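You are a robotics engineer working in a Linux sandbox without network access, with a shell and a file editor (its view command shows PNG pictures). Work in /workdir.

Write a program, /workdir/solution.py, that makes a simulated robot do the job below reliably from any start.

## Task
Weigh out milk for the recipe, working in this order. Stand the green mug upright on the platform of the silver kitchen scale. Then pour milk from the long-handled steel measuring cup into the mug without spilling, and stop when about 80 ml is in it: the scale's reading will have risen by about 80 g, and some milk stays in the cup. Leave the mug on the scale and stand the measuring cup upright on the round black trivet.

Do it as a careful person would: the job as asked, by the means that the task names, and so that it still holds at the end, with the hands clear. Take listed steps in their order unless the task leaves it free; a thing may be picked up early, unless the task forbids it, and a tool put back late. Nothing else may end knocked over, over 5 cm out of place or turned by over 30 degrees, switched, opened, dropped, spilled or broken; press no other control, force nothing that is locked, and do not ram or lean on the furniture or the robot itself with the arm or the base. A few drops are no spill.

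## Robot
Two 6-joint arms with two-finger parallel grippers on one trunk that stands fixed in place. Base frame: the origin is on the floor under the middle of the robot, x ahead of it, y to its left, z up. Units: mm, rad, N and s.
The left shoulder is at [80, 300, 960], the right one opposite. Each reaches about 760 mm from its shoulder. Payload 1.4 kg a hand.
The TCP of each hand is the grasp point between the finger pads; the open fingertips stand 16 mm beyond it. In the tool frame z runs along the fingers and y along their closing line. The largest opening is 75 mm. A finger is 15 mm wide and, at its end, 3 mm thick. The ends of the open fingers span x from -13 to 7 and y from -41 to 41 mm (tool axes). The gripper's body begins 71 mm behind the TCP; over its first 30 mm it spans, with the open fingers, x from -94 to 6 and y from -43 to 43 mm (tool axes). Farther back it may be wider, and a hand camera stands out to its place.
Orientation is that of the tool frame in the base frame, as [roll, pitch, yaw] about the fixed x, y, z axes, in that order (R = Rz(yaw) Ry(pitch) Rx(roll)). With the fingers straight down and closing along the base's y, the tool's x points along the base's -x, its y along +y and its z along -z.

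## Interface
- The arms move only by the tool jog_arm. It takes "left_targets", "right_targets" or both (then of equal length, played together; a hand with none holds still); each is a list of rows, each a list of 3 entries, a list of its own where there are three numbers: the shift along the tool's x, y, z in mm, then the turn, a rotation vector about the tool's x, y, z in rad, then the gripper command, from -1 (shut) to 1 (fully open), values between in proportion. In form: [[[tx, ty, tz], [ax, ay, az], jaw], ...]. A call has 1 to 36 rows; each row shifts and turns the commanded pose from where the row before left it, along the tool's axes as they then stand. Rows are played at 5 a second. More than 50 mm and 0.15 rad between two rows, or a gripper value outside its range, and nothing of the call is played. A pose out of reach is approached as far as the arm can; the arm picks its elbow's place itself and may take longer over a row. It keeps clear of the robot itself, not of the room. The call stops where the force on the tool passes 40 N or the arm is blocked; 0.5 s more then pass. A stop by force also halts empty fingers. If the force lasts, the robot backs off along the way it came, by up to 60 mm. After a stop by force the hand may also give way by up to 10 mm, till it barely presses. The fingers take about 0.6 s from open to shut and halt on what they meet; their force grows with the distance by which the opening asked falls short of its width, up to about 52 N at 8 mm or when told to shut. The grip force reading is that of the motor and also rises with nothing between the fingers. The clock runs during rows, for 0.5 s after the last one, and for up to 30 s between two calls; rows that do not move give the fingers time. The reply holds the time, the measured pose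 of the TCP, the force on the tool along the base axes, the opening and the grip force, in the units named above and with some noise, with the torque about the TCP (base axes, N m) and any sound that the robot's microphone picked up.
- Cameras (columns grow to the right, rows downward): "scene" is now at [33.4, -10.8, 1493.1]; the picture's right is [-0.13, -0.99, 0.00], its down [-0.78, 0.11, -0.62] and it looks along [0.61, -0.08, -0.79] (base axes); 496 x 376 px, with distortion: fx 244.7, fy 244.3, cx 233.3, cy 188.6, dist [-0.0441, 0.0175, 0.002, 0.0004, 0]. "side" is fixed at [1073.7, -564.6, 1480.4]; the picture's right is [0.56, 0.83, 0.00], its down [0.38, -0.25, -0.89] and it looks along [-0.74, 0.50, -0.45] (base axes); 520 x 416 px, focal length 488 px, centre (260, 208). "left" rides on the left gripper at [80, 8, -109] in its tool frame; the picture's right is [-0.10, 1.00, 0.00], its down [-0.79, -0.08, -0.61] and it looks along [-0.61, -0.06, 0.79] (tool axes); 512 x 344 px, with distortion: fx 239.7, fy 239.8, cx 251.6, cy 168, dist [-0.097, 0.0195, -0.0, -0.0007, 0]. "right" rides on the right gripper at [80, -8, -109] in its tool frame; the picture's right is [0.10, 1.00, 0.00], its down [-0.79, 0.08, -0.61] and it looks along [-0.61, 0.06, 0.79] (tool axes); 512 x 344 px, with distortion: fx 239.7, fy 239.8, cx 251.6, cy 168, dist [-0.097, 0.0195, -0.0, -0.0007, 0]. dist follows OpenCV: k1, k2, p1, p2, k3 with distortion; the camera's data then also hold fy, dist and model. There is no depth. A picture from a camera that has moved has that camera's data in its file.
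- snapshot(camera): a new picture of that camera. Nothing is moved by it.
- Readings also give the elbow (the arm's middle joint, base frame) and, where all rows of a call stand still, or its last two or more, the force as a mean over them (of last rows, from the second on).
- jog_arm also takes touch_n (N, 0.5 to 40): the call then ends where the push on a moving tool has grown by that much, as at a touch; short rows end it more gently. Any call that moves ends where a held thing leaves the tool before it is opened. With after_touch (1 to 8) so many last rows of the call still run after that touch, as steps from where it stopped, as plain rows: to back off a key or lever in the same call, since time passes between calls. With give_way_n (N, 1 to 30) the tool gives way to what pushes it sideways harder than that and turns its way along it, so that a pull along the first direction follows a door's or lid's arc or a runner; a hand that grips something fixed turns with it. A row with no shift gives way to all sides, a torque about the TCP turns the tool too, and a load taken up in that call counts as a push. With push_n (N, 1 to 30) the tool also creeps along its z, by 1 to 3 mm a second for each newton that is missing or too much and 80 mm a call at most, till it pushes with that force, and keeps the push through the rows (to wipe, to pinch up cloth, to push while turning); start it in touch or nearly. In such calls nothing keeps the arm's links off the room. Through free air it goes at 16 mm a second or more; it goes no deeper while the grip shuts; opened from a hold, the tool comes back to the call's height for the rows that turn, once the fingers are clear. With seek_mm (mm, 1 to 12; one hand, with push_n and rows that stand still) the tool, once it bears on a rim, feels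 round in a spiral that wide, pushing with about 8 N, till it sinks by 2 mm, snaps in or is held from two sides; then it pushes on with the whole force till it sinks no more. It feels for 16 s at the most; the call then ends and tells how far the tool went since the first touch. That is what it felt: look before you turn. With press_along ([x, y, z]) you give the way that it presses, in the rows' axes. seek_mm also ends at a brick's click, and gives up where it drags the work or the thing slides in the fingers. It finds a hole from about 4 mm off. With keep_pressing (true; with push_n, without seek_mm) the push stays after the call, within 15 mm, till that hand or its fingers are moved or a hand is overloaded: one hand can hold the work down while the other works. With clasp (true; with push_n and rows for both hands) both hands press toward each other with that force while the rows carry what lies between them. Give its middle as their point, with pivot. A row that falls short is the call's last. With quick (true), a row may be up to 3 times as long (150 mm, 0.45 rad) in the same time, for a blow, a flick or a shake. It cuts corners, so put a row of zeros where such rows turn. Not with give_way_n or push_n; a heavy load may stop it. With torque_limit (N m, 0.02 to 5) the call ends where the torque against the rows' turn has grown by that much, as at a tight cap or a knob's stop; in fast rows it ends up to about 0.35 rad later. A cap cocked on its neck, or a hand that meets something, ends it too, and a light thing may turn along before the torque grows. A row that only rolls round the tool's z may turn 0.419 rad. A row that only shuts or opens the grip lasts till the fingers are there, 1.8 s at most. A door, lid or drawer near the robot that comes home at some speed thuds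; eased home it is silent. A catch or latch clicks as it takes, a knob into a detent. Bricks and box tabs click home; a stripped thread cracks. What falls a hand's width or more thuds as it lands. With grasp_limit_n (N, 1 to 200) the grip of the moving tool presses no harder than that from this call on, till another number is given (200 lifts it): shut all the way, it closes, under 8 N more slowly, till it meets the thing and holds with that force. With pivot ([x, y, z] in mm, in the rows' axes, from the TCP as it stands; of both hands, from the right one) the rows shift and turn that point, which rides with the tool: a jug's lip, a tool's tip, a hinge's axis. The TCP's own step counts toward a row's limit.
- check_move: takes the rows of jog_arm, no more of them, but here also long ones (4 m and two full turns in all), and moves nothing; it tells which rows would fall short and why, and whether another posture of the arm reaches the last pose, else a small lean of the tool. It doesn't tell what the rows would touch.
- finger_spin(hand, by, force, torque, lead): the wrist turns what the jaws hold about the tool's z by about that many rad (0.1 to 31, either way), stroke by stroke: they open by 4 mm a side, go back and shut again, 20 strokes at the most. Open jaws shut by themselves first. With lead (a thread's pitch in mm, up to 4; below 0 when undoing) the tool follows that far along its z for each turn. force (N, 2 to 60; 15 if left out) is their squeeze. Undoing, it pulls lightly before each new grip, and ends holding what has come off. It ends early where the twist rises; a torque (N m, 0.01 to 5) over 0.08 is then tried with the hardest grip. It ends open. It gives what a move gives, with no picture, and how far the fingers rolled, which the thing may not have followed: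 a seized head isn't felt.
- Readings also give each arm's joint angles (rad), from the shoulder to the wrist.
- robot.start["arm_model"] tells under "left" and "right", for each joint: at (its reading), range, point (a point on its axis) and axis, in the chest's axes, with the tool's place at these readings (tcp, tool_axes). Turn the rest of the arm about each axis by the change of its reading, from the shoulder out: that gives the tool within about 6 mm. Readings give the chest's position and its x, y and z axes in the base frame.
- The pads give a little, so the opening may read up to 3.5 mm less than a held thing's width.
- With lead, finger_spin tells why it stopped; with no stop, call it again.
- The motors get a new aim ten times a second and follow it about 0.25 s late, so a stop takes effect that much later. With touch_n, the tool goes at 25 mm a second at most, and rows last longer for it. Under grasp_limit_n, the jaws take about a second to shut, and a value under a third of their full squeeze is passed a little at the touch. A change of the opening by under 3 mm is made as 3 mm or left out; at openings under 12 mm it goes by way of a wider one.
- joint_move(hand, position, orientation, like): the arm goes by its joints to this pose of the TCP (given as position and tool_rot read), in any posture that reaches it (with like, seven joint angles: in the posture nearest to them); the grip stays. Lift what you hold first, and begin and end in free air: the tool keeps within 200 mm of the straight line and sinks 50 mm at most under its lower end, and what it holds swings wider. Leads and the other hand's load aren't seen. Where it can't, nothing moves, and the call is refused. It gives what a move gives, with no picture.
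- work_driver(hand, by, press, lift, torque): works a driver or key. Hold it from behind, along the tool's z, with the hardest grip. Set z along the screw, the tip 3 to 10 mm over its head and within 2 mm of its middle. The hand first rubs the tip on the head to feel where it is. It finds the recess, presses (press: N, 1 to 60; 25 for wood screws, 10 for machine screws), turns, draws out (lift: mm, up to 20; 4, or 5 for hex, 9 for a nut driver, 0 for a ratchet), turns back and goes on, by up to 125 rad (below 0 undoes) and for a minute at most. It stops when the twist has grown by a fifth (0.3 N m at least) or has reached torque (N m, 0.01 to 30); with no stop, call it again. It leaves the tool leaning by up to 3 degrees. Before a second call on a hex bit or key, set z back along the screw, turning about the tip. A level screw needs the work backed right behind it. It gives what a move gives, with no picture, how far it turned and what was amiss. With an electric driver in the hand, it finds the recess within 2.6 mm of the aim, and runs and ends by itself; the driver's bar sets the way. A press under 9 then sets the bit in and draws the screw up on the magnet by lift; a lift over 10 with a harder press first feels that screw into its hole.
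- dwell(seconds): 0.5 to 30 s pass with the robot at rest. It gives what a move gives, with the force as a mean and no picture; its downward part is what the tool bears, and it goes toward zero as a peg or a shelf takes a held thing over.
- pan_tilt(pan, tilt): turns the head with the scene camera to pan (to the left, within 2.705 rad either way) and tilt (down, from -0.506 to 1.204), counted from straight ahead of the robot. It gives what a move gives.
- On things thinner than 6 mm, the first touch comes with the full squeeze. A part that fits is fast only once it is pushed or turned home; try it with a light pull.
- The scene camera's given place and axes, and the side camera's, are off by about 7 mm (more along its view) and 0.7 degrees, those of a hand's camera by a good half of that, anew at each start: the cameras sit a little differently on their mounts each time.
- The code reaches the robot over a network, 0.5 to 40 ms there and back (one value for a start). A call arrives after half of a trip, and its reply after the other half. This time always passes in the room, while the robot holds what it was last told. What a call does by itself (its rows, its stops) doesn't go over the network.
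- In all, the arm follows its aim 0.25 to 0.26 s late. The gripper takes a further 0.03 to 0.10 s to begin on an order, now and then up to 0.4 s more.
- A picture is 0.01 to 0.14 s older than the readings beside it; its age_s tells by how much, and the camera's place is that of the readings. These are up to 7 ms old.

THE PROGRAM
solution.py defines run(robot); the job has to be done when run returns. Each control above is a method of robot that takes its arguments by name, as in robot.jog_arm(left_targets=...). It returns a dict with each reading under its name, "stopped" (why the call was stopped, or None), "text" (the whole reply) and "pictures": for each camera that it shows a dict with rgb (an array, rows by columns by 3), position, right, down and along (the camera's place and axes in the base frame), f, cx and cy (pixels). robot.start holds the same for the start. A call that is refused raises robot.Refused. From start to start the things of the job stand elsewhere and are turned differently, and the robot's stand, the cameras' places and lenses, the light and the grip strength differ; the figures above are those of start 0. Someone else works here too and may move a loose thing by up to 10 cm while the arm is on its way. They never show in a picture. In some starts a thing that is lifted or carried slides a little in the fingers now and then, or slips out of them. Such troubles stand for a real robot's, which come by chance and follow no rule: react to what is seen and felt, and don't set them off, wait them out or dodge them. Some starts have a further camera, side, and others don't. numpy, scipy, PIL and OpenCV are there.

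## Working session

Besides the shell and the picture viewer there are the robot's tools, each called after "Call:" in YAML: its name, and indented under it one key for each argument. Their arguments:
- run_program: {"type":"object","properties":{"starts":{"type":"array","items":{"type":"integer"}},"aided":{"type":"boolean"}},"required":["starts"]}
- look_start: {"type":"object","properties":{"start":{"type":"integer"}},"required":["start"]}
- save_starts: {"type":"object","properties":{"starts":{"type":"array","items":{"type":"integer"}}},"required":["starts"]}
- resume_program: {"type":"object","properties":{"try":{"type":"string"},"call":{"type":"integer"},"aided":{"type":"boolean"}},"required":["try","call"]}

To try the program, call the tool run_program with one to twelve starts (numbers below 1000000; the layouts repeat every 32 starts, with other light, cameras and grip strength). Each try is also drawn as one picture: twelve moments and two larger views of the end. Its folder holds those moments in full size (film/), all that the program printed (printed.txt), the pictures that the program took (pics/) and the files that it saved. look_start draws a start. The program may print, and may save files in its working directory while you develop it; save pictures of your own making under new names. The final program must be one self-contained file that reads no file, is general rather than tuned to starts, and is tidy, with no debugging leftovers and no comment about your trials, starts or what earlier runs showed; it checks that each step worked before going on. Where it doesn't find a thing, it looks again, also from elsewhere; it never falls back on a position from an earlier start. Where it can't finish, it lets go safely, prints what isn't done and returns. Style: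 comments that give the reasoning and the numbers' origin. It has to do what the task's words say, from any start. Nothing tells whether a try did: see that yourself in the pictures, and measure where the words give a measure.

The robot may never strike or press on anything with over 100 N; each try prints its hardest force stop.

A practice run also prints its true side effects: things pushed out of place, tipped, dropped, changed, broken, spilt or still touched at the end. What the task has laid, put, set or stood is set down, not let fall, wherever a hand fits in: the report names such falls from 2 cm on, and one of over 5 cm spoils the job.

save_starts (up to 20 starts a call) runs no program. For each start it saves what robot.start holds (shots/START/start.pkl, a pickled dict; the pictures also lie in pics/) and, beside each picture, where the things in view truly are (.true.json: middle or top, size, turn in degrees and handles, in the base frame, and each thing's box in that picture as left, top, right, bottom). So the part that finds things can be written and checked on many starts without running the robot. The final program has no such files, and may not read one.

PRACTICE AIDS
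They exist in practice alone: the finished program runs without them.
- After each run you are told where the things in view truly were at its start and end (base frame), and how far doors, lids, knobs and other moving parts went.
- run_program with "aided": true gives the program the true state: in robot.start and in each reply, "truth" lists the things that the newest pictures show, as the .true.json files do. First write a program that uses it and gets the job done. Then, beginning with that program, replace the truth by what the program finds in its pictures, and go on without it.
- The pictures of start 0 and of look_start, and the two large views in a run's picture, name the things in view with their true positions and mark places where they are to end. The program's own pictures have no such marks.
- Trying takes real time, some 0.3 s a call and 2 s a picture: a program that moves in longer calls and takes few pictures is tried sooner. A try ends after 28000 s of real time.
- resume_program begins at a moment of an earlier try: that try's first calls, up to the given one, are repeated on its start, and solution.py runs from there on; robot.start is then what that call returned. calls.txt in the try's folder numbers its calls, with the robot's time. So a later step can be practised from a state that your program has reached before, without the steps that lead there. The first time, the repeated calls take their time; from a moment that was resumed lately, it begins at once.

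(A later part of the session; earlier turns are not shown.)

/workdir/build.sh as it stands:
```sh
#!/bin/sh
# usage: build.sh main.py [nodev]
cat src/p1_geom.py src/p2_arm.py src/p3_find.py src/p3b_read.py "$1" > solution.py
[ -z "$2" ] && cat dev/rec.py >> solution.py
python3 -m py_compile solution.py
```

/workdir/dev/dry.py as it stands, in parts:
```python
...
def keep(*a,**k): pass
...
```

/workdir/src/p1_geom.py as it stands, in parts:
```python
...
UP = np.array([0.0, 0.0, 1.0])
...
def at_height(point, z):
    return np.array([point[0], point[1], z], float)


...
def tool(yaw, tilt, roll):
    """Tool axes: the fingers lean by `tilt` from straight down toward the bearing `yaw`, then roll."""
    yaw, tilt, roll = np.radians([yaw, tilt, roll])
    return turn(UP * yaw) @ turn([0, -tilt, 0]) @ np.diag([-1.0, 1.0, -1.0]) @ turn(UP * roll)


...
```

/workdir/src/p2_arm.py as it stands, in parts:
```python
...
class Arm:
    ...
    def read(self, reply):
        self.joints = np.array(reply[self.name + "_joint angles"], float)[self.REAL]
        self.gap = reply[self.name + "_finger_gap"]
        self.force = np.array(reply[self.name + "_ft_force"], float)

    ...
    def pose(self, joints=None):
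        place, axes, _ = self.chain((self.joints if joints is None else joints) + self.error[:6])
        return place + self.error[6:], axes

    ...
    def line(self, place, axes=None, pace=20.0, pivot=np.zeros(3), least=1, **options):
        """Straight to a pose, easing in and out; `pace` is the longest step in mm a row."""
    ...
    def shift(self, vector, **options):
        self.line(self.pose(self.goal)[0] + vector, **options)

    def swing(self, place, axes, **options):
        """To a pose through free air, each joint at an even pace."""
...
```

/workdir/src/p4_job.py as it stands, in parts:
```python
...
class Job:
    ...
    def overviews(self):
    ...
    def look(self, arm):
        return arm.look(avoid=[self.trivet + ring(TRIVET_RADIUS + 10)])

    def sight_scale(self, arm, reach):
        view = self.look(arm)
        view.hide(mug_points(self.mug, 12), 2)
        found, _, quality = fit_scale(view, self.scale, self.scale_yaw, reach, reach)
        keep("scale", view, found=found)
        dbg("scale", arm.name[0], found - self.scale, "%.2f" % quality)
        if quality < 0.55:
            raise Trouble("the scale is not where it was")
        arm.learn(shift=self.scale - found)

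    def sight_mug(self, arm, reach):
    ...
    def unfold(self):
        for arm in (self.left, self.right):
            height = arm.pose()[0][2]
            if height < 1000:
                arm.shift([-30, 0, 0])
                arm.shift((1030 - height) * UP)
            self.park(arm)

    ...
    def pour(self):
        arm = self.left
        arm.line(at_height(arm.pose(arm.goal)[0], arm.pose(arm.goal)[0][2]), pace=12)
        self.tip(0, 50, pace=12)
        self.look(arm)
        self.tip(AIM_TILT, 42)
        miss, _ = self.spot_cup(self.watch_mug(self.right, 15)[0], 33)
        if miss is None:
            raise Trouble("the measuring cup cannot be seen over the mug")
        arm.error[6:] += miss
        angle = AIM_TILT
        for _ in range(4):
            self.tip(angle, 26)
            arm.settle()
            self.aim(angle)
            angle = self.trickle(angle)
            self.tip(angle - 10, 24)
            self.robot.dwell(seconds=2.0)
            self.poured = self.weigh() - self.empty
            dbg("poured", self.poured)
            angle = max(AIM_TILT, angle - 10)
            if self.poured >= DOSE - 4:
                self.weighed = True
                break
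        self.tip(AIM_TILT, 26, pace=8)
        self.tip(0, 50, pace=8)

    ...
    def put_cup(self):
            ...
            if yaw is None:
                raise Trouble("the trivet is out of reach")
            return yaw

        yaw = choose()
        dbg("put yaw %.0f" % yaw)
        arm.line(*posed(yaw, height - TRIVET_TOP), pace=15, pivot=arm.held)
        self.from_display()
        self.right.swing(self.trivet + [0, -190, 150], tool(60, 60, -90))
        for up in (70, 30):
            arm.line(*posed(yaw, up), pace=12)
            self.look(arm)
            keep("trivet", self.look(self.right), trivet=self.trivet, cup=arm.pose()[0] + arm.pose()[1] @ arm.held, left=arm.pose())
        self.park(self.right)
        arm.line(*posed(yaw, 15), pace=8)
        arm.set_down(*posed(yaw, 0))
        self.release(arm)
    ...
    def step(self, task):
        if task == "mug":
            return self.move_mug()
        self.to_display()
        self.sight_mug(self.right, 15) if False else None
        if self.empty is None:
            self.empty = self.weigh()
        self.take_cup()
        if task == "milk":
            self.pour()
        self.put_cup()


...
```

```bash
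cd /workdir && cat src/p3_find.py src/p3b_read.py dev/rec.py
```

```text
COUNTER = 900.0
MUG_RADIUS, MUG_HEIGHT = 39.0, 95.0
CUP_RADIUS, CUP_HEIGHT = 38.5, 51.0
CUP_FOOT, TAPER = 36.0, 0.02
SCALE_HALF, SCALE_TOP = np.array([110.0, 85.0]), 918.0


def shade(view):
    return np.sqrt(view.grey) / 0.6


def greenness(view):
    colours = view.rgb / np.median(view.rgb[::4, ::4] / (view.grey[::4, ::4, None] + 1.0), (0, 1))
    red, green, blue = np.moveaxis(np.float32(colours), -1, 0)
    return (green - (red + blue) / 2) * 110 / np.median(view.grey)


def fit_mug(view, base, reach, rise, lean=np.eye(3), loose=False):
    """The middle of the mug's base, by the edges of its green wall and white mouth; if `loose`, also its lean."""
    green, light = greenness(view) / 5, shade(view)
    for _ in range(2):
        eye = (view.place - base) @ lean
        edge = np.degrees(np.arccos(min(0.95, MUG_RADIUS / np.hypot(*eye[:2]))))
        near, far, sides = (heading(bearing(eye) + angles) @ lean.T for angles in (
            np.linspace(-0.8, 0.8, 20) * edge, np.linspace(100, 260, 20), np.repeat([-edge, edge], 16)))
        up = lean @ UP
        levels = np.tile(np.linspace(10, MUG_HEIGHT - 6, 16), 2)[:, None] * up
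        outlines = [Outline(green, MUG_RADIUS * sides + levels, sides, up),
                    Outline(green, (MUG_RADIUS - 1) * near + MUG_HEIGHT * up, up, np.cross(up, near)),
                    Outline(green, (MUG_RADIUS - 2) * near, -up, np.cross(up, near))]
        if eye[2] > MUG_HEIGHT + 15:
            outlines.append(Outline(light, (MUG_RADIUS - 1) * far + MUG_HEIGHT * up, far, np.cross(up, far)))
        base, more, quality = fit_outlines(view, outlines, base, reach, rise, step=max(2.0, max(reach, rise) / 10),
                                           hinges=(0, 1) if loose else ())
        lean, reach, rise = more @ lean, min(reach, 4), min(rise, 4)
    return base, lean, quality


def fit_standing_mug(view, base, lean, reach):
    """The mug standing upright or, as with one side up on the scale, leaning by about 17 degrees."""
    upright = lean[2, 2] > 0.99
    fit = fit_mug(view, base, reach, min(reach, 24), lean, loose=not upright)
    if upright and quality_of(fit) < 0.66:
        leans = [turn(0.3 * way) for way in ring(1.0, 8)]
        other = max((fit_mug(view, base + 56 * UP - 47 * lean[:, 2], reach, min(reach, 24), lean, loose=True)
                     for lean in leans), key=quality_of)
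        if other[1][2, 2] < 0.98 and quality_of(other) > quality_of(fit) + 0.1:
            return other
    return fit


def fit_cup(view, guess, reach, rise):
    circle = ring(CUP_RADIUS)
    return fit_outlines(view, [Outline(shade(view), circle + CUP_HEIGHT * UP, circle)], guess, reach, rise)


def fit_held_cup(view, base, lean, reach):
    """The middle of the cup's base, seen from below: by the edge of the base and the two sides."""
    light, up, eye = shade(view), lean @ UP, (view.place - base) @ lean
    edge = np.degrees(np.arccos(CUP_FOOT / np.hypot(*eye[:2])))
    circle, sides = (heading(angles) @ lean.T for angles in (
        np.arange(0.0, 360, 6), bearing(eye) + np.repeat([-edge, edge], 14)))
    levels = np.tile(np.linspace(5, 42, 14), 2)[:, None]
    outlines = [Outline(light, CUP_FOOT * circle, circle, np.cross(up, circle), either=True),
                Outline(light, (CUP_FOOT + TAPER * levels) * sides + levels * up, sides, up, either=True)]
    return fit_outlines(view, outlines, base, reach, reach, step=min(3.0, reach / 4), blurs=(2.0, 1.4, 1.0))


def rounded_box(half, radius, step=7.0):
    points, outward = [], []
    for side in range(4):
        normal, along = heading(90.0 * side), heading(90.0 * side + 90)
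        out, wide = half[side % 2], half[1 - side % 2] - radius
        for normals, places in ((np.tile(normal, (len(span(wide, step)), 1)), span(wide, step)),
                                (heading(90.0 * side + np.array([22.0, 45.0, 68.0])), np.full(3, wide))):
            points.append((out - radius) * normal + places[:, None] * along + radius * normals)
            outward.append(normals)
    return np.vstack(points), np.vstack(outward)


TRIVET_RADIUS, TRIVET_TOP = 90.0, 918.0
BEARINGS = np.arange(-180.0, 180.0, 5)
WORKTOP = grid(np.arange(300.0, 830.0, 6), np.arange(-650.0, 560.0, 6), [COUNTER])


def mean_over(view, image, places, spots):
    """For each place, the image's mean over these spots about it; unseen spots count as the image's median."""
    at = view.project(places[:, None] + spots)
    seen = sample(view.free, at)
    return np.mean(sample(np.float32(image), at) * seen + np.median(image) * (1 - seen), -1)


def quality_of(fit):
    return fit[-1]


def peaks(places, scores, count=4, spacing=50.0):
    found = []
    for _ in range(count):
        found.append(places[scores.argmax()])
        scores = np.where(np.linalg.norm(places - found[-1], axis=1) < spacing, -np.inf, scores)
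    return found


def find_mug(view, places=WORKTOP):
    green = np.clip(greenness(view) / 20, 0, 1)
    toward = unit((view.place - places) * [1, 1, 0])
    frames = np.stack([toward, np.cross(UP, toward), np.broadcast_to(UP, toward.shape)], 1)
    levels = np.array([20.0, 50.0, 80.0])[:, None, None] * UP
    wall = (MUG_RADIUS * heading(span(50, 25)) + levels).reshape(-1, 3)
    around = np.vstack([(ring(54, 4)[1::2] + levels).reshape(-1, 3), ring(20, 4) + MUG_HEIGHT * UP, [[56, 0, 0]]])
    scores = mean_over(view, green, places, wall @ frames) - mean_over(view, green, places, around @ frames)
    return max((fit_mug(view, place, 10, 0) for place in peaks(places, scores, 2)), key=quality_of)


def mug_handle(view, base):
    """For each of BEARINGS, how much green outside the mug's wall a handle that points there would cover."""
    green = np.clip(greenness(view) / 15, 0, 1) - 0.35
    body = np.zeros(green.shape, np.float32)
    hull = cv2.convexHull(np.int32(view.project(mug_points(base, 2.0)).round()))
    cv2.fillConvexPoly(body, hull, 1.0)
    arc = np.radians(span(75, 10))
    loops = base + heading(BEARINGS)[:, None] * (38 + 34 * np.cos(arc))[:, None] + (52 + 30 * np.sin(arc))[:, None] * UP
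    return sample(green * (1 - body) * view.free, view.project(loops)).sum(1)


def mug_points(base, margin=0.0):
    circle = ring(MUG_RADIUS + margin, 24)
    return base + np.vstack([circle - margin * UP, circle + (MUG_HEIGHT + margin) * UP])


def find_trivet(view, places=WORKTOP):
    light = np.log(view.grey + 10)
    top = (TRIVET_TOP - COUNTER) * UP
    inside = np.max([mean_over(view, light, places, part + top) for part in ring(70, 20).reshape(4, 5, 3)], 0)
    around = np.array([mean_over(view, light, places, part) for part in ring(108, 24).reshape(6, 4, 3)])
    scores = np.sort(around, 0)[1:4].mean(0) - inside
    circle = ring(TRIVET_RADIUS)
    outline = Outline(-shade(view), circle + top * np.where(circle[:, :1] > 0, 0.9, 0.4), circle)
    fits = [fit_outlines(view, [outline], place, 15, 0, blurs=(2.0, 1.2)) for place in peaks(places, scores, 4, 90)]
    place, _, quality = max(fits, key=quality_of)
    return place + top, quality


def find_cup(view, places=WORKTOP):
    light = np.log(view.grey + 30)
    top = CUP_HEIGHT * UP
    inside = np.vstack([ring(10, 3), ring(24, 9)]) + top
    scores = mean_over(view, light, places, inside) - mean_over(view, light, places, ring(50, 16) + top)
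    return max((fit_cup(view, place, 9, 0) for place in peaks(places, scores)), key=quality_of)


def fit_scale(view, middle, yaw, reach, rise):
    points, outward = (part @ turn(UP * np.radians(yaw)).T for part in rounded_box(SCALE_HALF, 16))
    outline = Outline(shade(view) * 1.5, points, outward, either=True)
    middle, more, quality = fit_outlines(view, [outline], middle, reach, rise, blurs=(2.0, 1.5, 1.0), hinges=(2,))
    return middle, yaw + bearing(more[:, 0]), quality


DISPLAY, DISPLAY_HALF = np.array([-87.0, 0.0, 0.0]), np.array([12.0, 30.0])


def display_tint(view, middles, yaw=0.0):
    """How much greener the display's place is than the steel beside it."""
    green, axes = np.clip(greenness(view), -20, 20), turn(UP * np.radians(yaw)).T
    inside = grid([-7.0, 0.0, 7.0], [-25.0, -21.0, 21.0, 25.0], [0.0])
    beside = np.vstack([grid([22.0, 40.0], span(60, 20), [0.0]), grid([-6.0, 6.0], [-74.0, 45.0, 65.0], [0.0])])
    return (mean_over(view, green, middles, (DISPLAY + inside) @ axes)
            - mean_over(view, green, middles, (DISPLAY + beside) @ axes))


def find_scale(view, places=WORKTOP):
    light = np.log(view.grey + 10)
    grain = np.abs(cv2.GaussianBlur(light, (0, 0), 0.7) - cv2.medianBlur(light, 5))
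    grain = np.log(cv2.GaussianBlur(grain, (0, 0), 1.5) + 0.003)
    places = places + (SCALE_TOP - COUNTER) * UP
    inside = grid(np.linspace(-55, 90, 5), span(64, 32), [0.0])
    around = np.array([mean_over(view, grain, places, side)
                       for side in np.array_split(rounded_box(SCALE_HALF + 8, 16, 30.0)[0], 4)])
    scores = np.sort(around, 0)[:2].mean(0) - mean_over(view, grain, places, inside)
    scores += np.clip(display_tint(view, places), 0, 10) / 20
    middle, yaw, quality = fit_scale(view, places[scores.argmax()], 0.0, 15, 0)
    return middle, yaw, quality * np.clip(display_tint(view, middle[None], yaw)[0] / 5, 0, 1)


def cup_handle(view, base):
    """The bearing of the cup's handle: the spoke at the rim's height that stands out most from both its sides."""
    yaws = np.arange(-180.0, 180.0, 1.5)
    spokes = base + CUP_HEIGHT * UP + heading(yaws)[:, None] * np.arange(48.0, 122.0, 4)[:, None]
    left, middle, right = (sample(shade(view), view.project(spokes + side * heading(yaws + 90)[:, None]))
                           for side in (14, 0, -14))
    ridge = np.maximum(np.minimum(middle - left, middle - right), np.minimum(left - middle, right - middle))
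    scores = np.tanh(ridge / 2).mean(1)
    return yaws[scores.argmax()], scores.max()


GLYPHS = {
    "0": [[(11, 25), (6, 23), (4.5, 13.5), (6, 4), (11, 2), (16, 4), (17.5, 13.5), (16, 23), (11, 25)]],
    "1": [[(4, 21), (11, 25), (12, 25), (12, 2)], [(4, 2), (19, 2)]],
    "2": [[(4, 20), (6, 24), (11, 25), (16, 24), (17, 19), (14, 14), (7, 8), (4, 2), (18, 2)]],
    "3": [[(4, 21), (7, 24), (11, 25), (16, 23), (17, 19), (14, 15), (10, 14), (15, 13), (18, 8), (16, 3), (11, 2), (6, 3), (4, 6)]],
    "4": [[(15, 2), (15, 25), (13, 25), (3, 8), (20, 8)]],
    "5": [[(17, 25), (6, 25), (5, 14), (11, 16), (16, 14), (18, 9), (16, 4), (11, 2), (6, 3), (4, 6)]],
    "6": [[(17, 22), (12, 25), (7, 23), (4, 14), (6, 5), (11, 2), (16, 4), (18, 9), (16, 14), (11, 16), (5, 12)]],
    "7": [[(4, 25), (18, 25), (12, 14), (9, 2)]],
    "8": [[(11, 14), (6, 16), (5, 21), (8, 25), (14, 25), (17, 21), (16, 16), (11, 14), (5, 11), (4, 6), (8, 2), (14, 2), (18, 6), (17, 11), (11, 14)]],
    "9": [[(5, 5), (10, 2), (15, 4), (18, 13), (16, 22), (11, 25), (6, 23), (4, 18), (6, 13), (11, 11), (17, 15)]],
    "g": [[(18, 19), (18, -2), (16, -6), (11, -7), (6, -5)], [(17, 15), (11, 19), (6, 17), (4, 11), (6, 4), (11, 2), (17, 6)]],
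}
CELL, DOT, STROKE = (22, 36), 0.52, 3.5


def glyph(sign, blur):
    fine = np.zeros((4 * CELL[1], 4 * CELL[0]), np.uint8)
    for stroke in GLYPHS[sign]:
        points = np.array(stroke) * [1, -1] + [0, 25 if sign == "g" else 31]
        cv2.polylines(fine, [np.int32(64 * points)], False, 255, int(4 * STROKE), cv2.LINE_AA, 4)
    coarse = cv2.resize(np.float32(fine), CELL, interpolation=cv2.INTER_AREA)
    return cv2.filter2D(coarse, -1, blur, borderType=cv2.BORDER_CONSTANT)


def read_display(view, middle, yaw):
    """How well each number from 0 to 999 matches the display, as a mean correlation of its three digits."""
    down, right = np.meshgrid(span(42, 1), span(72, 1), indexing="ij")
    spots = DISPLAY - DOT * np.dstack([down, right, 0 * down])
    pixels = view.project(middle + spots @ turn(UP * np.radians(yaw)).T)
    ink = -cv2.remap((view.grey / 255) ** GAMMA, np.float32(pixels), None, cv2.INTER_CUBIC)
    around = pixels[30:55, 60:85] - pixels[42, 72]
    blur = np.exp(-0.5 * np.sum(around ** 2, -1) / SIGMA ** 2)
    match = {sign: cv2.matchTemplate(ink, glyph(sign, blur / blur.sum()), cv2.TM_CCOEFF_NORMED) for sign in GLYPHS}
    digits = np.array([cv2.dilate(match[str(digit)], np.ones((SLACK, SLACK))) for digit in range(10)])
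    best, unit_at = digits.max(0), 7 * CELL[0] // 2
    text = match["g"][6:, unit_at:] + sum(best[:-6, k * CELL[0]:k * CELL[0] - unit_at] for k in range(3))
    row, column = np.unravel_index(text.argmax(), text.shape)
    hundreds, tens, ones = (digits[:, row, column + k * CELL[0]] for k in range(3))
    return (hundreds[:, None, None] + tens[:, None] + ones).ravel() / 3
GAMMA, SIGMA, SLACK = 1.5, 0.8, 3


import pickle as _pickle
np.set_printoptions(precision=1, suppress=True, linewidth=200)
_LOG = []; _JOB = []
def dbg(*a):
    _LOG.append(('dbg', a)); open('dbg.txt', 'a').write(' '.join(str(x) for x in a) + '\n')
def keep(tag, view, **extra):
    _LOG.append(('view', tag, dict(view.__dict__, grey=None, free=view.free > 0.5), extra))
def _plain(d):
    return {k: v for k, v in d.items() if isinstance(v, (np.ndarray, float, int, str, np.floating)) or v is None or k in ('told', 'load', 'source')}
def _state():
    if not _JOB or not hasattr(_JOB[0], 'right'): return None
    j = _JOB[0]; return _pickle.dumps((_plain(j.__dict__), _plain(j.left.__dict__), _plain(j.right.__dict__)))
_init = Job.__init__
def _spy(self, robot): _JOB[:] = [self]; _init(self, robot)
Job.__init__ = _spy
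def truth(robot):
    t = {x['name']: x for x in robot.last.get('truth', [])[::-1]}; out = {}
    if 'mug' in t: m = t['mug']; out['mug'] = at_height(np.array(m['centre']) - 19 * heading(m['yaw']), m['foot_top_z'][0])
    if 'measuring cup' in t: out['cup'] = t['measuring cup']
    return out
def cup_truth(c, way):
    u = np.sin(np.radians(c['tilt'])) * heading(way) + np.cos(np.radians(c['tilt'])) * UP
    h = heading(c['yaw']); h = unit(h - UP * (h @ u) / u[2]); return np.array(c['centre']) - 43.5 * h - 26 * u, np.c_[h, np.cross(u, h), u]
def true_heel(job):
    t = truth(job.robot)
    if 'cup' not in t or 'mug' not in t or not hasattr(job, 'way'): return ''
    B, R = cup_truth(t['cup'], job.way); w = heading(job.way); s = np.radians(t['cup']['tilt'])
    heel = B + 36 * (np.cos(s) * w - np.sin(s) * UP) - t['mug'] - 95 * UP
    r = np.array([w, np.cross(UP, w), UP]) @ heel; r[0] += 25.5 * np.sin(max(s, np.radians(25)))
    return 'TRUE tilt %d mid/lat/h %s' % (t['cup']['tilt'], r)
class _Rec:
    def __init__(s, robot): s._r = robot; s.start = robot.start; s.Refused = robot.Refused; s.n = 0; s.last = robot.start
    def __getattr__(s, name):
        f = getattr(s._r, name)
        def g(**k):
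            r = f(**k); s.n += 1; _LOG.append(('call', name, k, {a: b for a, b in r.items() if a != 'pictures'}, _state())); s.last = r
            if r['stopped']: dbg('STOP', s.n, r['stopped'])
            if 'sound' in r['text'] or 'hear' in r['text']: dbg('SOUND', s.n, [l for l in r['text'].split('\n') if 'sound' in l or 'hear' in l])
            return r
        return g
def resumed(robot, blob, start0):
    job = Job.__new__(Job); _JOB[:] = [job]; a, l, r = _pickle.loads(blob); job.__dict__.update(a); job.robot = robot
    now = robot.start; robot.start = dict(_pickle.loads(start0), **now)
    for name, d in (('left', l), ('right', r)):
        arm = Arm(robot, name); j, g = arm.joints, arm.gap; arm.__dict__.update(d); arm.joints, arm.gap = j, g; setattr(job, name, arm)
    return job
_run = run
def run(robot):
    try: _run(_Rec(robot))
    finally: _pickle.dump(_LOG, open('log.pkl', 'wb'))
```

```bash
cd /workdir && cat dev/dry.py dev/lib.py dev/show.py dev/mkres.py dev/summ.py; ls shots | head -80 | tr '\n' ' '; python3 - <<'E'
import pickle,numpy as np
np.set_printoptions(precision=2,suppress=True,linewidth=200)
for s in range(32):
    d=pickle.load(open(f'shots/{s}/start.pkl','rb'))
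    print(s,np.round(d['left_position']),np.array(d['left_tool_rot']),np.round(d['right_position']),np.array(d['right_tool_rot']), d['chest position'])
E
```

```text
# kinematic dry run over all layouts: reach and clearances
import sys,json,glob
exec(open('/workdir/dev/lib.py').read()); exec(open('/workdir/src/p4_job.py').read())
def keep(*a,**k): pass
def true_heel(j): return ''
src=open('/workdir/dev/t9.py').read(); exec(src[src.index('def balls'):src.index('CAMA=')].replace("""    for z in (16,0,-20): B.append((0,0,z,10+gap/2))
    for x,z in ((-20,-20),(-40,-35),(-65,-48),(-85,-55),(0,-50)): B.append((x,0,z,24+gap/2))""","""    for x,z,t in ((0,10,7),(-3,-3,9),(-15,-20,10),(-35,-32,11),(-60,-48,12),(-82,-55,12),(0,-45,12)):
        for s in (-1,1): B.append((x,s*(gap+t)/2,z,t))""").replace("for y in (-35,0,35): B.append((x,y,-75,16))","for y in (-32,0,32): B.append((x,y,-73,12))"))
def truth(i):
    T={}
    for f in glob.glob(f'/workdir/shots/{i}/pics/*.true.json'):
        j=json.load(open(f)); 
        for t in (j if isinstance(j,list) else j['things']): T.setdefault(t['name'],{}).update(t)
    return T
class Fake:
    n=0
    def __init__(s,i): s.start=pickle.load(open(f'/workdir/shots/{i}/start.pkl','rb'))
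    def dwell(s,**k): pass
import inspect
def send(self,commands,gap=None,**o):
    if gap is not None: self.jaw=gap/37.5-1; self.gap=max(gap,3)
    names=[f.function for f in inspect.stack(0)]; ph=[n for n in names if n in Job.__dict__ and n!='step']; ph='/'.join(ph[::-1])
    for c in commands:
        d=self.chain(c-self.lead*0)[0]-self.chain(self.joints)[0]; self.joints=c; J.rows+=1; check(self,ph)
def note(key,val):
    if val<RES.get(key,(1e9,))[0]: RES[key]=(round(val),CUR)
def check(arm,ph):
    B=balls(arm,arm.joints,min(arm.gap,50)); other=J.right if arm is J.left else J.left; O=balls(other,other.joints,min(other.gap,50))
    def cupballs():
        p,A=J.left.pose(); c=p+A@J.left.held+25*A[:,1]; h=unit(p-c-25*A[:,1]); return np.array([np.r_[c,46]]+[np.r_[c+25*A[:,1]+h*k,10] for k in (95,120)])
    if J.has_cup and J.left.held is not None:
        if arm is J.left: C=cupballs(); note((ph,'cup-mug'),min(max(apart(C[0],J.true_mug)-78,C[0,2]-46-J.true_mug[2]-95),99))
        else: O=np.vstack([O,cupballs()])
    note((ph,arm.name[0]+' arm-arm'),(np.linalg.norm(B[:,None,:3]-O[None,:,:3],axis=2)-B[:,None,3]-O[None,:,3]).min())
    floor=np.array([J.support(b[:3]) if b[0]>270 else 0 for b in B]); note((ph,arm.name[0]+' floor'),(B[:,2]-B[:,3]-floor).min())
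    m=J.true_mug
    if arm.held is None or J.has_cup:
        note((ph,arm.name[0]+' mug'),(np.maximum(np.hypot(B[:,0]-m[0],B[:,1]-m[1])-39,B[:,2]-m[2]-95)-B[:,3]).min())
    if not(J.has_cup and J.left.held is not None):
        c=J.cup; note((ph,arm.name[0]+' cup'),(np.maximum(np.hypot(B[:,0]-c[0],B[:,1]-c[1])-39,B[:,2]-c[2]-52)-B[:,3]).min())
Arm.send=send; Arm.look=lambda *a,**k:None; Arm.mount=lambda *a:None; Arm.picture=None; Arm.settle=lambda *a,**k:None; Arm.learn=lambda *a,**k:None; Arm.FRICTION=np.zeros(6); Arm.bend=lambda s,j:np.zeros(6)
Arm.lag=lambda s: 4
for n in ('sight_scale','sight_cup','mug_in_hand','look'): setattr(Job,n,lambda *a,**k:None)
Job.sight_mug=lambda s,a,r:0; Job.watch_mug=lambda s,*a,**k:(None,np.zeros(3)); Job.spot_cup=lambda s,v,r:(np.zeros(3),np.array([1.,0,0]))
if hasattr(Job,'sight_trivet'): Job.sight_trivet=lambda s,*a,**k:0.
Job.weigh=lambda s,*a:int(300+max(0,np.degrees(np.arccos(min(1,s.left.pose()[1][2,1])))-50)*3.3 if s.has_cup and not s.poured>=78 else 300+s.poured)
RES={}; 
for i in (map(int,sys.argv[1:]) if sys.argv[1:] else range(32)):
    CUR=i; T=truth(i); J=Job(Fake(i)); J.rows=0; J.has_cup=False
    S=np.array(T['kitchen scale pan']['top']); J.scale=S-[18,0,0]; J.trivet=np.array(T['trivet']['top']); J.cup=at_height(S+[71,166.5,0],900); J.cup_handle=-90.
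    J.mug=at_height(np.array(T['mug']['centre'])-19*heading(T['mug']['yaw']),900); J.mug_lean=np.eye(3); J.mug_handle=-np.abs(wrap(BEARINGS-T['mug']['yaw'])); J.true_mug=J.mug
    out=[]; dbg=lambda *a: out.append(' '.join(map(str,a))) if str(a[0]).startswith(('plan','put')) else None
    rel=Job.release
    def release(s,arm):
        p,A=arm.pose()
        if s.has_cup: s.cup=at_height(p+A@arm.held,918)
        else: s.mug=s.true_mug=at_height(p+A@arm.held,918)
        rel(s,arm)
    J.release=lambda a:release(J,a)
    try:
        J.unfold(); J.step('mug'); J.has_cup=True; J.step('milk')
    except Trouble as t:
        import traceback; out.append('TROUBLE %s %s'%(t,[f.name for f in traceback.extract_tb(t.__traceback__)][2:5]))
    print(i,S[:2].astype(int),J.trivet[:2].astype(int),J.rows//5,' | '.join(out))
for k,v in RES.items():
    if v[0]<30: print(k,v)
for f in ('src/p1_geom.py','src/p2_arm.py','src/p3_find.py','src/p3b_read.py','dev/dbg.py'): exec(open('/workdir/'+f).read())
def dbg(*a): pass
def views(run,tag=None):
    out=[]
    for e in pickle.load(open(f'/workdir/runs/{run}/log.pkl','rb')):
        if e[0]=='view' and (tag is None or e[1] in tag.split()):
            v=View.__new__(View); v.__dict__.update(e[2]); v.free=np.float32(v.free); v.grey=cv2.cvtColor(v.rgb,cv2.COLOR_RGB2GRAY).astype(np.float32); v.tag=e[1]; v.x=e[3]; out.append(v)
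    return out
def cam_axes(name):
    s=1 if name=='left' else -1
    return Rotation.from_matrix(np.array([[-.1*s,1,0],[-.79,-.08*s,-.61],[-.61,-.06*s,.79]]).T).as_matrix(),np.array([80,8*s,-109.])
def tool_of(v,name):
    a,p=cam_axes(name); R=v.axes@a.T; return v.place-R@p,R
DEBUG=True
import sys
exec(open('/workdir/dev/lib.py').read())
out,sc,nc=sys.argv[1],float(sys.argv[2]),int(sys.argv[3]); ims=[]
for spec in sys.argv[4:]:
    run,tags=spec.split(':')[:2]; vs=views(run,tags.replace(',',' '))
    if spec.count(':')==2: vs=[vs[int(i)] for i in spec.split(':')[2].split(',') if int(i)<len(vs)]
    for v in vs:
        im=big(v,sc); cv2.putText(im,run+' '+v.tag+' '+str(v.x.get('angle','')),(4,14),0,0.45,(0,255,255)); ims.append(im)
cv2.imwrite(out,tile(ims,nc))
# usage: mkres.py run call exp.py  -> solution.py that resumes with the job's state
import sys,pickle,subprocess,re
run,call,exp=sys.argv[1],int(sys.argv[2]),sys.argv[3]
L=[e for e in pickle.load(open(f'/workdir/runs/{run}/log.pkl','rb')) if e[0]=='call']
s0=pickle.load(open('/workdir/shots/0/start.pkl','rb')); s0={k:s0[k] for k in ('arm_model','chest position')}
print('call',call,L[call-1][1],L[call-1][3].get('clock'))
src=''.join(open('/workdir/src/'+f).read() for f in ('p1_geom.py','p2_arm.py','p3_find.py','p3b_read.py','p4_job.py'))
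src+=open(exp).read()+'\n\ndef run(robot):\n    main(resumed(robot, %r, %r), robot)\n'%(L[call-1][4],pickle.dumps(s0))
open('/workdir/solution.py','w').write(src+open('/workdir/dev/rec.py').read())
import pickle, json, glob, numpy as np, sys
for i in range(32):
    s=pickle.load(open(f'shots/{i}/start.pkl','rb'))
    T={}
    for f in glob.glob(f'shots/{i}/pics/*.true.json'):
        for t in json.load(open(f))['things']:
            T[t['name']+('_top' if 'top' in t else '')]=t
    print(i, list(s['pictures']), 'L',s['left_position'],'R',s['right_position'], 'chest',s['chest position'],'cam',s['pictures']['scene']['position'], s['head pan, tilt'], s['pictures']['scene']['f'], s['pictures']['scene']['rgb'].shape, s['pictures']['left']['f'])
    for k,t in T.items():
        if k=='trivet_top': continue
        print('    ',k,t.get('centre',t.get('top')),t.get('size'),t.get('yaw'),t.get('handles',''))
0 1 10 11 12 13 14 15 16 17 18 19 2 20 21 22 23 24 25 26 27 28 29 3 30 31 4 5 6 7 8 9 0 [ 306.  300. 1033.] [-3.13 -0.   -3.14] [ 237. -463. 1035.] [-3.13  0.    3.14] [-0.0, -0.0, 960.0]
1 [290. 377. 890.] [ 3.14 -0.01  3.13] [ 376. -408.  886.] [-3.14 -0.01  3.14] [0.0, -0.0, 959.9]
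2 [ 306.  300. 1033.] [3.13 0.01 3.13] [ 236. -463. 1034.] [-3.13 -0.    3.13] [-0.2, -0.1, 960.1]
3 [308. 300. 885.] [-3.14  0.01  3.14] [ 306. -300.  884.] [3.13 0.   3.14] [-0.0, 0.1, 960.0]
4 [ 306.  300. 1033.] [3.14 0.   3.13] [ 237. -462. 1034.] [-3.14  0.    3.13] [0.0, 0.1, 960.1]
5 [ 306.  300. 1033.] [3.13 0.   3.13] [ 238. -461. 1034.] [3.14 0.   3.14] [0.0, -0.0, 959.9]
6 [306. 298. 886.] [-3.14  0.    3.13] [ 303. -303.  884.] [-3.13 -0.01  3.14] [-0.1, 0.0, 960.0]
7 [ 306.  300. 1033.] [3.13 0.   3.13] [ 237. -463. 1034.] [-3.13 -0.    3.13] [-0.1, -0.0, 960.1]
8 [ 306.  300. 1033.] [3.14 0.   3.13] [ 238. -462. 1034.] [-3.14  0.01  3.14] [-0.1, -0.2, 959.9]
9 [ 307.  302. 1033.] [3.13 0.   3.14] [ 238. -462. 1034.] [3.14 0.01 3.14] [-0.1, -0.0, 960.0]
10 [307. 300. 881.] [-3.13 -0.    3.14] [ 304. -300.  884.] [ 3.14 -0.01 -3.14] [-0.2, -0.1, 960.0]
11 [306. 302. 884.] [ 3.14  0.   -3.14] [ 305. -300.  884.] [ 3.13 -0.   -3.14] [-0.2, 0.2, 960.0]
12 [306. 302. 885.] [ 3.14  0.   -3.14] [ 303. -299.  885.] [-3.14 -0.01 -3.13] [-0.0, 0.1, 960.0]
13 [ 237.  463. 1034.] [ 3.13 -0.   -3.14] [ 236. -459. 1035.] [ 3.13 -0.01  3.13] [0.1, -0.0, 959.9]
14 [306. 300. 888.] [3.13 0.   3.13] [ 308. -300.  885.] [-3.14  0.01 -3.13] [-0.0, -0.0, 960.1]
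15 [306. 300. 885.] [3.13 0.01 3.13] [ 306. -302.  885.] [-3.13  0.01 -3.14] [-0.2, 0.1, 959.8]
16 [ 237.  463. 1034.] [ 3.13 -0.   -3.14] [ 381. -409.  886.] [-3.14  0.01  3.13] [0.0, 0.1, 960.0]
17 [ 303.  300. 1032.] [ 3.14 -0.01  3.13] [ 238. -462. 1034.] [-3.14  0.01  3.14] [-0.0, -0.0, 959.9]
18 [ 306.  302. 1033.] [3.14 0.   3.14] [ 238. -462. 1034.] [3.14 0.01 3.13] [0.2, -0.1, 960.0]
19 [306. 299. 884.] [3.13 0.01 3.13] [ 306. -298.  884.] [ 3.13  0.   -3.13] [0.2, 0.1, 960.0]
20 [ 303.  301. 1032.] [-3.13 -0.02 -3.14] [ 237. -464. 1035.] [-3.13  0.    3.14] [0.2, 0.2, 960.1]
21 [ 306.  300. 1033.] [3.13 0.   3.13] [ 237. -463. 1035.] [-3.13  0.    3.14] [-0.1, 0.1, 960.0]
22 [ 306.  301. 1033.] [3.14 0.   3.14] [ 238. -462. 1034.] [-3.14  0.01  3.14] [-0.3, -0.1, 959.8]
23 [ 306.  299. 1034.] [-3.13  0.    3.14] [ 236. -462. 1034.] [-3.13 -0.    3.13] [0.3, 0.1, 960.0]
24 [302. 302. 885.] [ 3.14 -0.01  3.14] [ 307. -298.  884.] [ 3.13  0.01 -3.13] [-0.1, -0.0, 960.0]
25 [ 306.  301. 1031.] [-3.13  0.   -3.14] [ 242. -465. 1034.] [-3.13  0.02  3.14] [-0.1, -0.1, 960.0]
26 [ 298.  244. 1034.] [-3.13  0.   -3.14] [ 239. -462. 1035.] [-3.14  0.01  3.14] [-0.1, 0.2, 960.2]
27 [ 306.  300. 1032.] [3.14 0.   3.14] [ 238. -462. 1034.] [-3.14  0.01  3.14] [-0.0, -0.1, 960.1]
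28 [ 305.  299. 1033.] [-3.14  0.    3.13] [ 236. -463. 1035.] [-3.13 -0.    3.13] [-0.1, 0.2, 959.9]
29 [ 306.  300. 1033.] [-3.14  0.    3.14] [ 236. -459. 1034.] [ 3.13 -0.01  3.13] [-0.2, -0.0, 960.0]
30 [ 237.  463. 1034.] [ 3.13  0.   -3.14] [ 397. -303.  884.] [-3.13  0.    3.14] [-0.1, -0.2, 959.9]
31 [ 306.  302. 1033.] [3.14 0.   3.14] [ 237. -462. 1034.] [-3.13 -0.    3.14] [-0.0, 0.1, 960.0]
```

```bash
cd /workdir && python3 - <<'E'
import cv2,numpy as np,glob
ims=[]
for s in (30,10,1):
    for c in ('scene','side'):
        im=cv2.imread(glob.glob(f'shots/{s}/pics/*{c}.png')[0]); ims.append(cv2.resize(im,(520,400)))
cv2.imwrite('pics/a.png',np.vstack([np.hstack(ims[0::2]),np.hstack(ims[1::2])]))
E
python3 dev/summ.py 2>/dev/null | grep -v "^    [a-z ]*pan\|^[0-9]" | awk '{print}' | grep -i "mug\|trivet" | head -70
```

```text
     mug [422.0, -239.0, 947.0] [116.0, 78.0, 95.0] -71.0 [[439.0, -290.0, 955.0]]
     trivet [430.0, 196.0, 909.0] [180.0, 180.0, 18.0] 146.0 
     mug [483.0, -186.0, 947.0] [116.0, 78.0, 95.0] 17.0 [[534.0, -169.0, 955.0]]
     trivet [449.0, 315.0, 909.0] [180.0, 180.0, 18.0] -35.0 
     mug [535.0, -306.0, 947.0] [116.0, 78.0, 95.0] -148.0 [[490.0, -334.0, 955.0]]
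     trivet [426.0, 190.0, 909.0] [180.0, 180.0, 18.0] 103.0 
     mug [595.0, -231.0, 947.0] [116.0, 78.0, 95.0] 131.0 [[560.0, -190.0, 955.0]]
     trivet [525.0, 183.0, 909.0] [180.0, 180.0, 18.0] -85.0 
     mug [503.0, -361.0, 947.0] [116.0, 78.0, 95.0] 34.0 [[548.0, -331.0, 955.0]]
     trivet [429.0, 214.0, 909.0] [180.0, 180.0, 18.0] -167.0 
     mug [481.0, -274.0, 947.0] [116.0, 78.0, 95.0] 118.0 [[455.0, -227.0, 955.0]]
     trivet [423.0, 159.0, 909.0] [180.0, 180.0, 18.0] -39.0 
     mug [473.0, -280.0, 947.0] [116.0, 78.0, 95.0] 98.0 [[465.0, -227.0, 955.0]]
     trivet [480.0, 167.0, 909.0] [180.0, 180.0, 18.0] -83.0 
     mug [565.0, -266.0, 947.0] [116.0, 78.0, 95.0] 16.0 [[617.0, -252.0, 955.0]]
     trivet [436.0, 242.0, 909.0] [180.0, 180.0, 18.0] 163.0 
     mug [499.0, -300.0, 947.0] [116.0, 78.0, 95.0] 95.0 [[494.0, -247.0, 955.0]]
     trivet [416.0, 146.0, 909.0] [180.0, 180.0, 18.0] -175.0 
     mug [386.0, -253.0, 947.0] [116.0, 78.0, 95.0] 177.0 [[333.0, -251.0, 955.0]]
     trivet [448.0, 181.0, 909.0] [180.0, 180.0, 18.0] -158.0 
     mug [550.0, -336.0, 947.0] [116.0, 78.0, 95.0] 9.0 [[603.0, -328.0, 955.0]]
     trivet [470.0, 192.0, 909.0] [180.0, 180.0, 18.0] -46.0 
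     mug [492.0, -288.0, 947.0] [116.0, 78.0, 95.0] -40.0 [[533.0, -323.0, 955.0]]
     trivet [500.0, 121.0, 909.0] [180.0, 180.0, 18.0] -171.0 
     mug [578.0, -277.0, 947.0] [116.0, 78.0, 95.0] -81.0 [[586.0, -330.0, 955.0]]
     trivet [496.0, 103.0, 909.0] [180.0, 180.0, 18.0] 90.0 
     mug [522.0, -343.0, 947.0] [116.0, 78.0, 95.0] 105.0 [[508.0, -291.0, 955.0]]
     trivet [424.0, 200.0, 909.0] [180.0, 180.0, 18.0] -9.0 
     mug [466.0, -226.0, 947.0] [116.0, 78.0, 95.0] 79.0 [[477.0, -174.0, 955.0]]
     trivet [496.0, 227.0, 909.0] [180.0, 180.0, 18.0] 175.0 
     mug [569.0, -312.0, 947.0] [116.0, 78.0, 95.0] 140.0 [[528.0, -277.0, 955.0]]
     trivet [469.0, 215.0, 909.0] [180.0, 180.0, 18.0] -123.0 
     mug [536.0, -238.0, 947.0] [116.0, 78.0, 95.0] 176.0 [[483.0, -234.0, 955.0]]
     trivet [443.0, 321.0, 909.0] [180.0, 180.0, 18.0] 24.0 
     mug [396.0, -221.0, 947.0] [116.0, 78.0, 95.0] 112.0 [[376.0, -172.0, 955.0]]
     trivet [431.0, 182.0, 909.0] [180.0, 180.0, 18.0] -84.0 
     mug [476.0, -336.0, 947.0] [116.0, 78.0, 95.0] -63.0 [[501.0, -384.0, 955.0]]
     trivet [457.0, 217.0, 909.0] [180.0, 180.0, 18.0] 168.0 
     mug [449.0, -174.0, 947.0] [116.0, 78.0, 95.0] 99.0 [[441.0, -121.0, 955.0]]
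     trivet [498.0, 184.0, 909.0] [180.0, 180.0, 18.0] 22.0 
     mug [535.0, -193.0, 947.0] [116.0, 78.0, 95.0] 177.0 [[482.0, -191.0, 955.0]]
     trivet [473.0, 152.0, 909.0] [180.0, 180.0, 18.0] 175.0 
     mug [504.0, -340.0, 947.0] [116.0, 78.0, 95.0] 100.0 [[494.0, -288.0, 955.0]]
     trivet [468.0, 218.0, 909.0] [180.0, 180.0, 18.0] 90.0 
     mug [423.0, -243.0, 947.0] [116.0, 78.0, 95.0] 99.0 [[415.0, -190.0, 955.0]]
     trivet [467.0, 269.0, 909.0] [180.0, 180.0, 18.0] -176.0 
     mug [520.0, -359.0, 947.0] [116.0, 78.0, 95.0] 50.0 [[554.0, -318.0, 955.0]]
     trivet [474.0, 109.0, 909.0] [180.0, 180.0, 18.0] 84.0 
     mug [519.0, -268.0, 947.0] [116.0, 78.0, 95.0] -165.0 [[467.0, -281.0, 955.0]]
     trivet [524.0, 162.0, 909.0] [180.0, 180.0, 18.0] 96.0 
     mug [405.0, -245.0, 947.0] [116.0, 78.0, 95.0] -106.0 [[390.0, -297.0, 955.0]]
     trivet [471.0, 195.0, 909.0] [180.0, 180.0, 18.0] -171.0 
     mug [519.0, -388.0, 947.0] [116.0, 78.0, 95.0] -52.0 [[552.0, -430.0, 955.0]]
     trivet [470.0, 155.0, 909.0] [180.0, 180.0, 18.0] -1.0 
     mug [410.0, -250.0, 947.0] [116.0, 78.0, 95.0] 84.0 [[415.0, -197.0, 955.0]]
     trivet [416.0, 198.0, 909.0] [180.0, 180.0, 18.0] -153.0 
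     mug [492.0, -274.0, 947.0] [116.0, 78.0, 95.0] -166.0 [[440.0, -288.0, 955.0]]
     trivet [429.0, 185.0, 909.0] [180.0, 180.0, 18.0] -153.0 
     mug [537.0, -343.0, 947.0] [116.0, 78.0, 95.0] -126.0 [[505.0, -386.0, 955.0]]
     trivet [428.0, 254.0, 909.0] [180.0, 180.0, 18.0] -165.0 
     mug [562.0, -93.0, 947.0] [116.0, 78.0, 95.0] 42.0 [[602.0, -57.0, 955.0]]
     trivet [444.0, 355.0, 909.0] [180.0, 180.0, 18.0] 97.0 
     mug [528.0, -280.0, 947.0] [116.0, 78.0, 95.0] 10.0 [[580.0, -271.0, 955.0]]
     trivet [461.0, 202.0, 909.0] [180.0, 180.0, 18.0] 8.0 
```

View /workdir/pics/a.png

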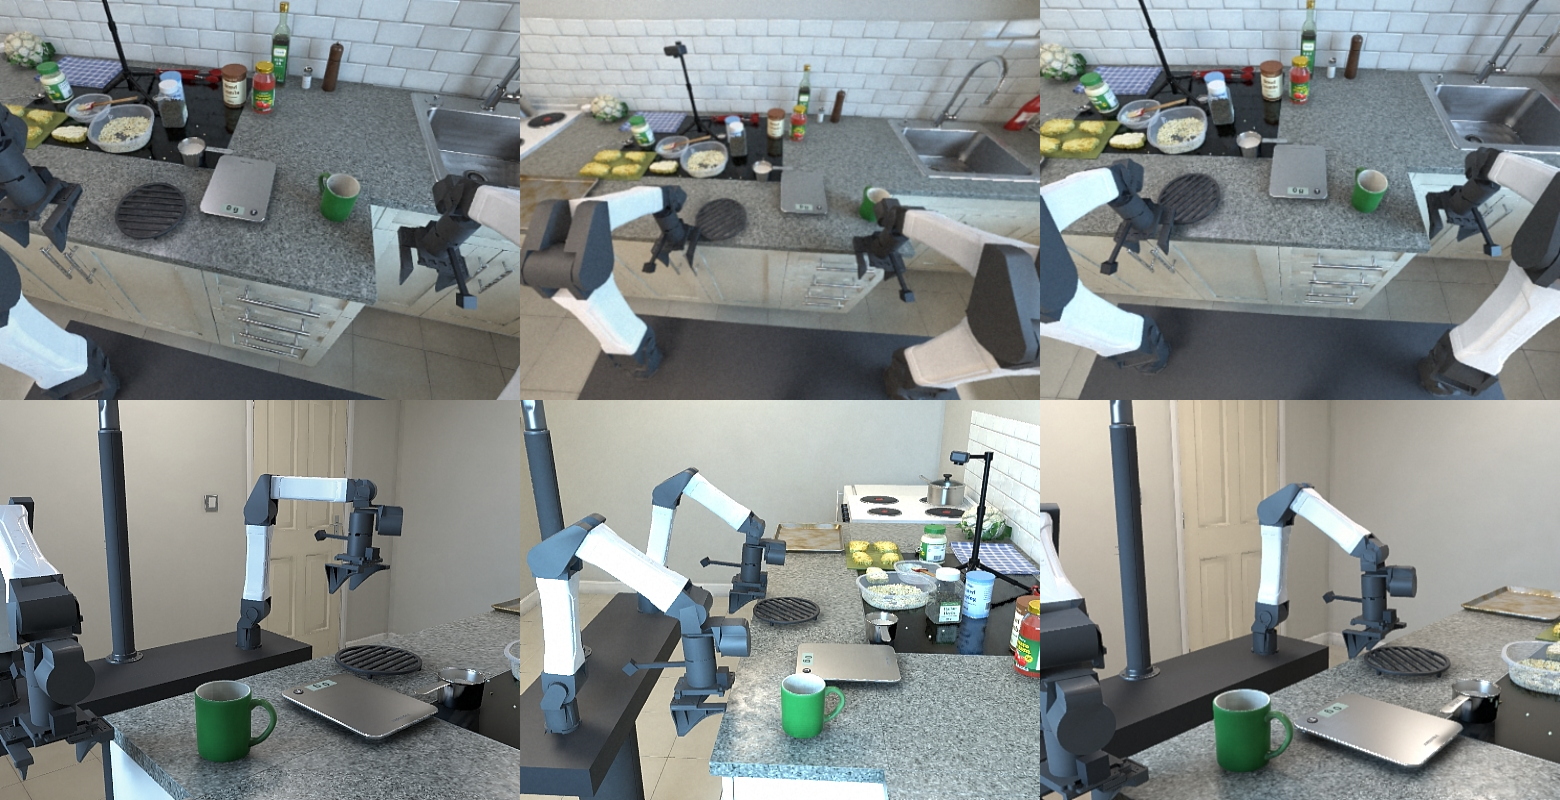

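```bash
cd /workdir && python3 - <<'E'
p='src/p4_job.py'; s=open(p).read()
s=s.replace("""            height = arm.pose()[0][2]
            if height < 1000:
                arm.shift([-30, 0, 0])
                arm.shift((1030 - height) * UP)
""","""            place = arm.pose()[0]
            if place[2] < 1000:
                arm.shift([-25, 0, 45])
                arm.line(at_height(place, 1040) - [30, 0, 0], tool(0, 25, 0))
""")
s=s.replace("self.right.swing(self.trivet + [0, -190, 150], tool(60, 60, -90))","self.right.swing(self.trivet + [0, -240, 150], tool(60, 60, -90))")
s=s.replace("""            self.look(arm)
            keep("trivet", self.look(self.right)""","""            keep("trivetL", self.look(arm), trivet=self.trivet, cup=arm.pose()[0] + arm.pose()[1] @ arm.held, left=arm.pose())
            keep("trivetS", next(self.overviews()), trivet=self.trivet, cup=arm.pose()[0] + arm.pose()[1] @ arm.held, left=arm.pose())
            keep("trivet", self.look(self.right)""")
s=s.replace("        self.sight_mug(self.right, 15) if False else None\n","")
s=s.replace("        arm.line(at_height(arm.pose(arm.goal)[0], arm.pose(arm.goal)[0][2]), pace=12)\n","")
open(p,'w').write(s)
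E
python3 dev/dry.py 1 10 16 30 && ./build.sh src/p4_job.py
```

```text
Traceback (most recent call last):
  File "/workdir/dev/dry.py", line 61, in <module>
    J.unfold(); J.step('mug'); J.has_cup=True; J.step('milk')
                                               ~~~~~~^^^^^^^^
  File "<string>", line 474, in step
  File "<string>", line 450, in put_cup
  File "<string>", line 35, in overviews
AttributeError: 'Fake' object has no attribute 'pan_tilt'
```

```bash
cd /workdir && sed -i "s/^Job.sight_mug=lambda/Job.overviews=lambda s:iter([None]); Job.sight_mug=lambda/" dev/dry.py && python3 dev/dry.py 1 10 16 30 && ./build.sh src/p4_job.py
```

```text
1 [588   0] [449 315] 308 plan right handle 15 take 45 put 29 final -1 34 52 55 | put yaw 17
10 [ 638 -100] [470 192] 307 plan right handle 10 take 25 put 18 final 3 34 52 55 | put yaw -10
16 [588  50] [443 321] 309 plan right handle 175 take 7 put 33 final -159 34 58 58 | put yaw 18
30 [588 150] [444 355] 316 plan left handle 40 take -40 put -32 final 48 58 43 72 | put yaw 23
('unfold', 'l floor') (-32, 10)
('unfold', 'r floor') (-29, 30)
('move_mug', 'r mug') (-24, 10)
('move_mug/release/release', 'r mug') (-29, 10)
('move_mug/withdraw', 'r mug') (13, 1)
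('take_cup', 'l floor') (-3, 30)
('take_cup', 'l mug') (13, 1)
('take_cup', 'l cup') (4, 1)
('pour/tip', 'cup-mug') (6, 30)
('pour/tip', 'l arm-arm') (28, 16)
('pour/tip', 'l mug') (4, 30)
('pour/trickle/tip', 'cup-mug') (-3, 1)
('pour/trickle/tip', 'l arm-arm') (26, 16)
('pour/trickle/tip', 'l mug') (3, 1)
('put_cup', 'cup-mug') (27, 30)
('put_cup', 'l arm-arm') (28, 16)
('put_cup', 'l floor') (1, 1)
('put_cup/release/release', 'l floor') (1, 1)
('put_cup/release/release', 'l cup') (10, 30)
('put_cup/withdraw', 'l floor') (15, 30)
('move_mug', 'l mug') (-22, 30)
('move_mug/release/release', 'l mug') (-27, 30)
('move_mug/withdraw', 'l mug') (16, 30)
```

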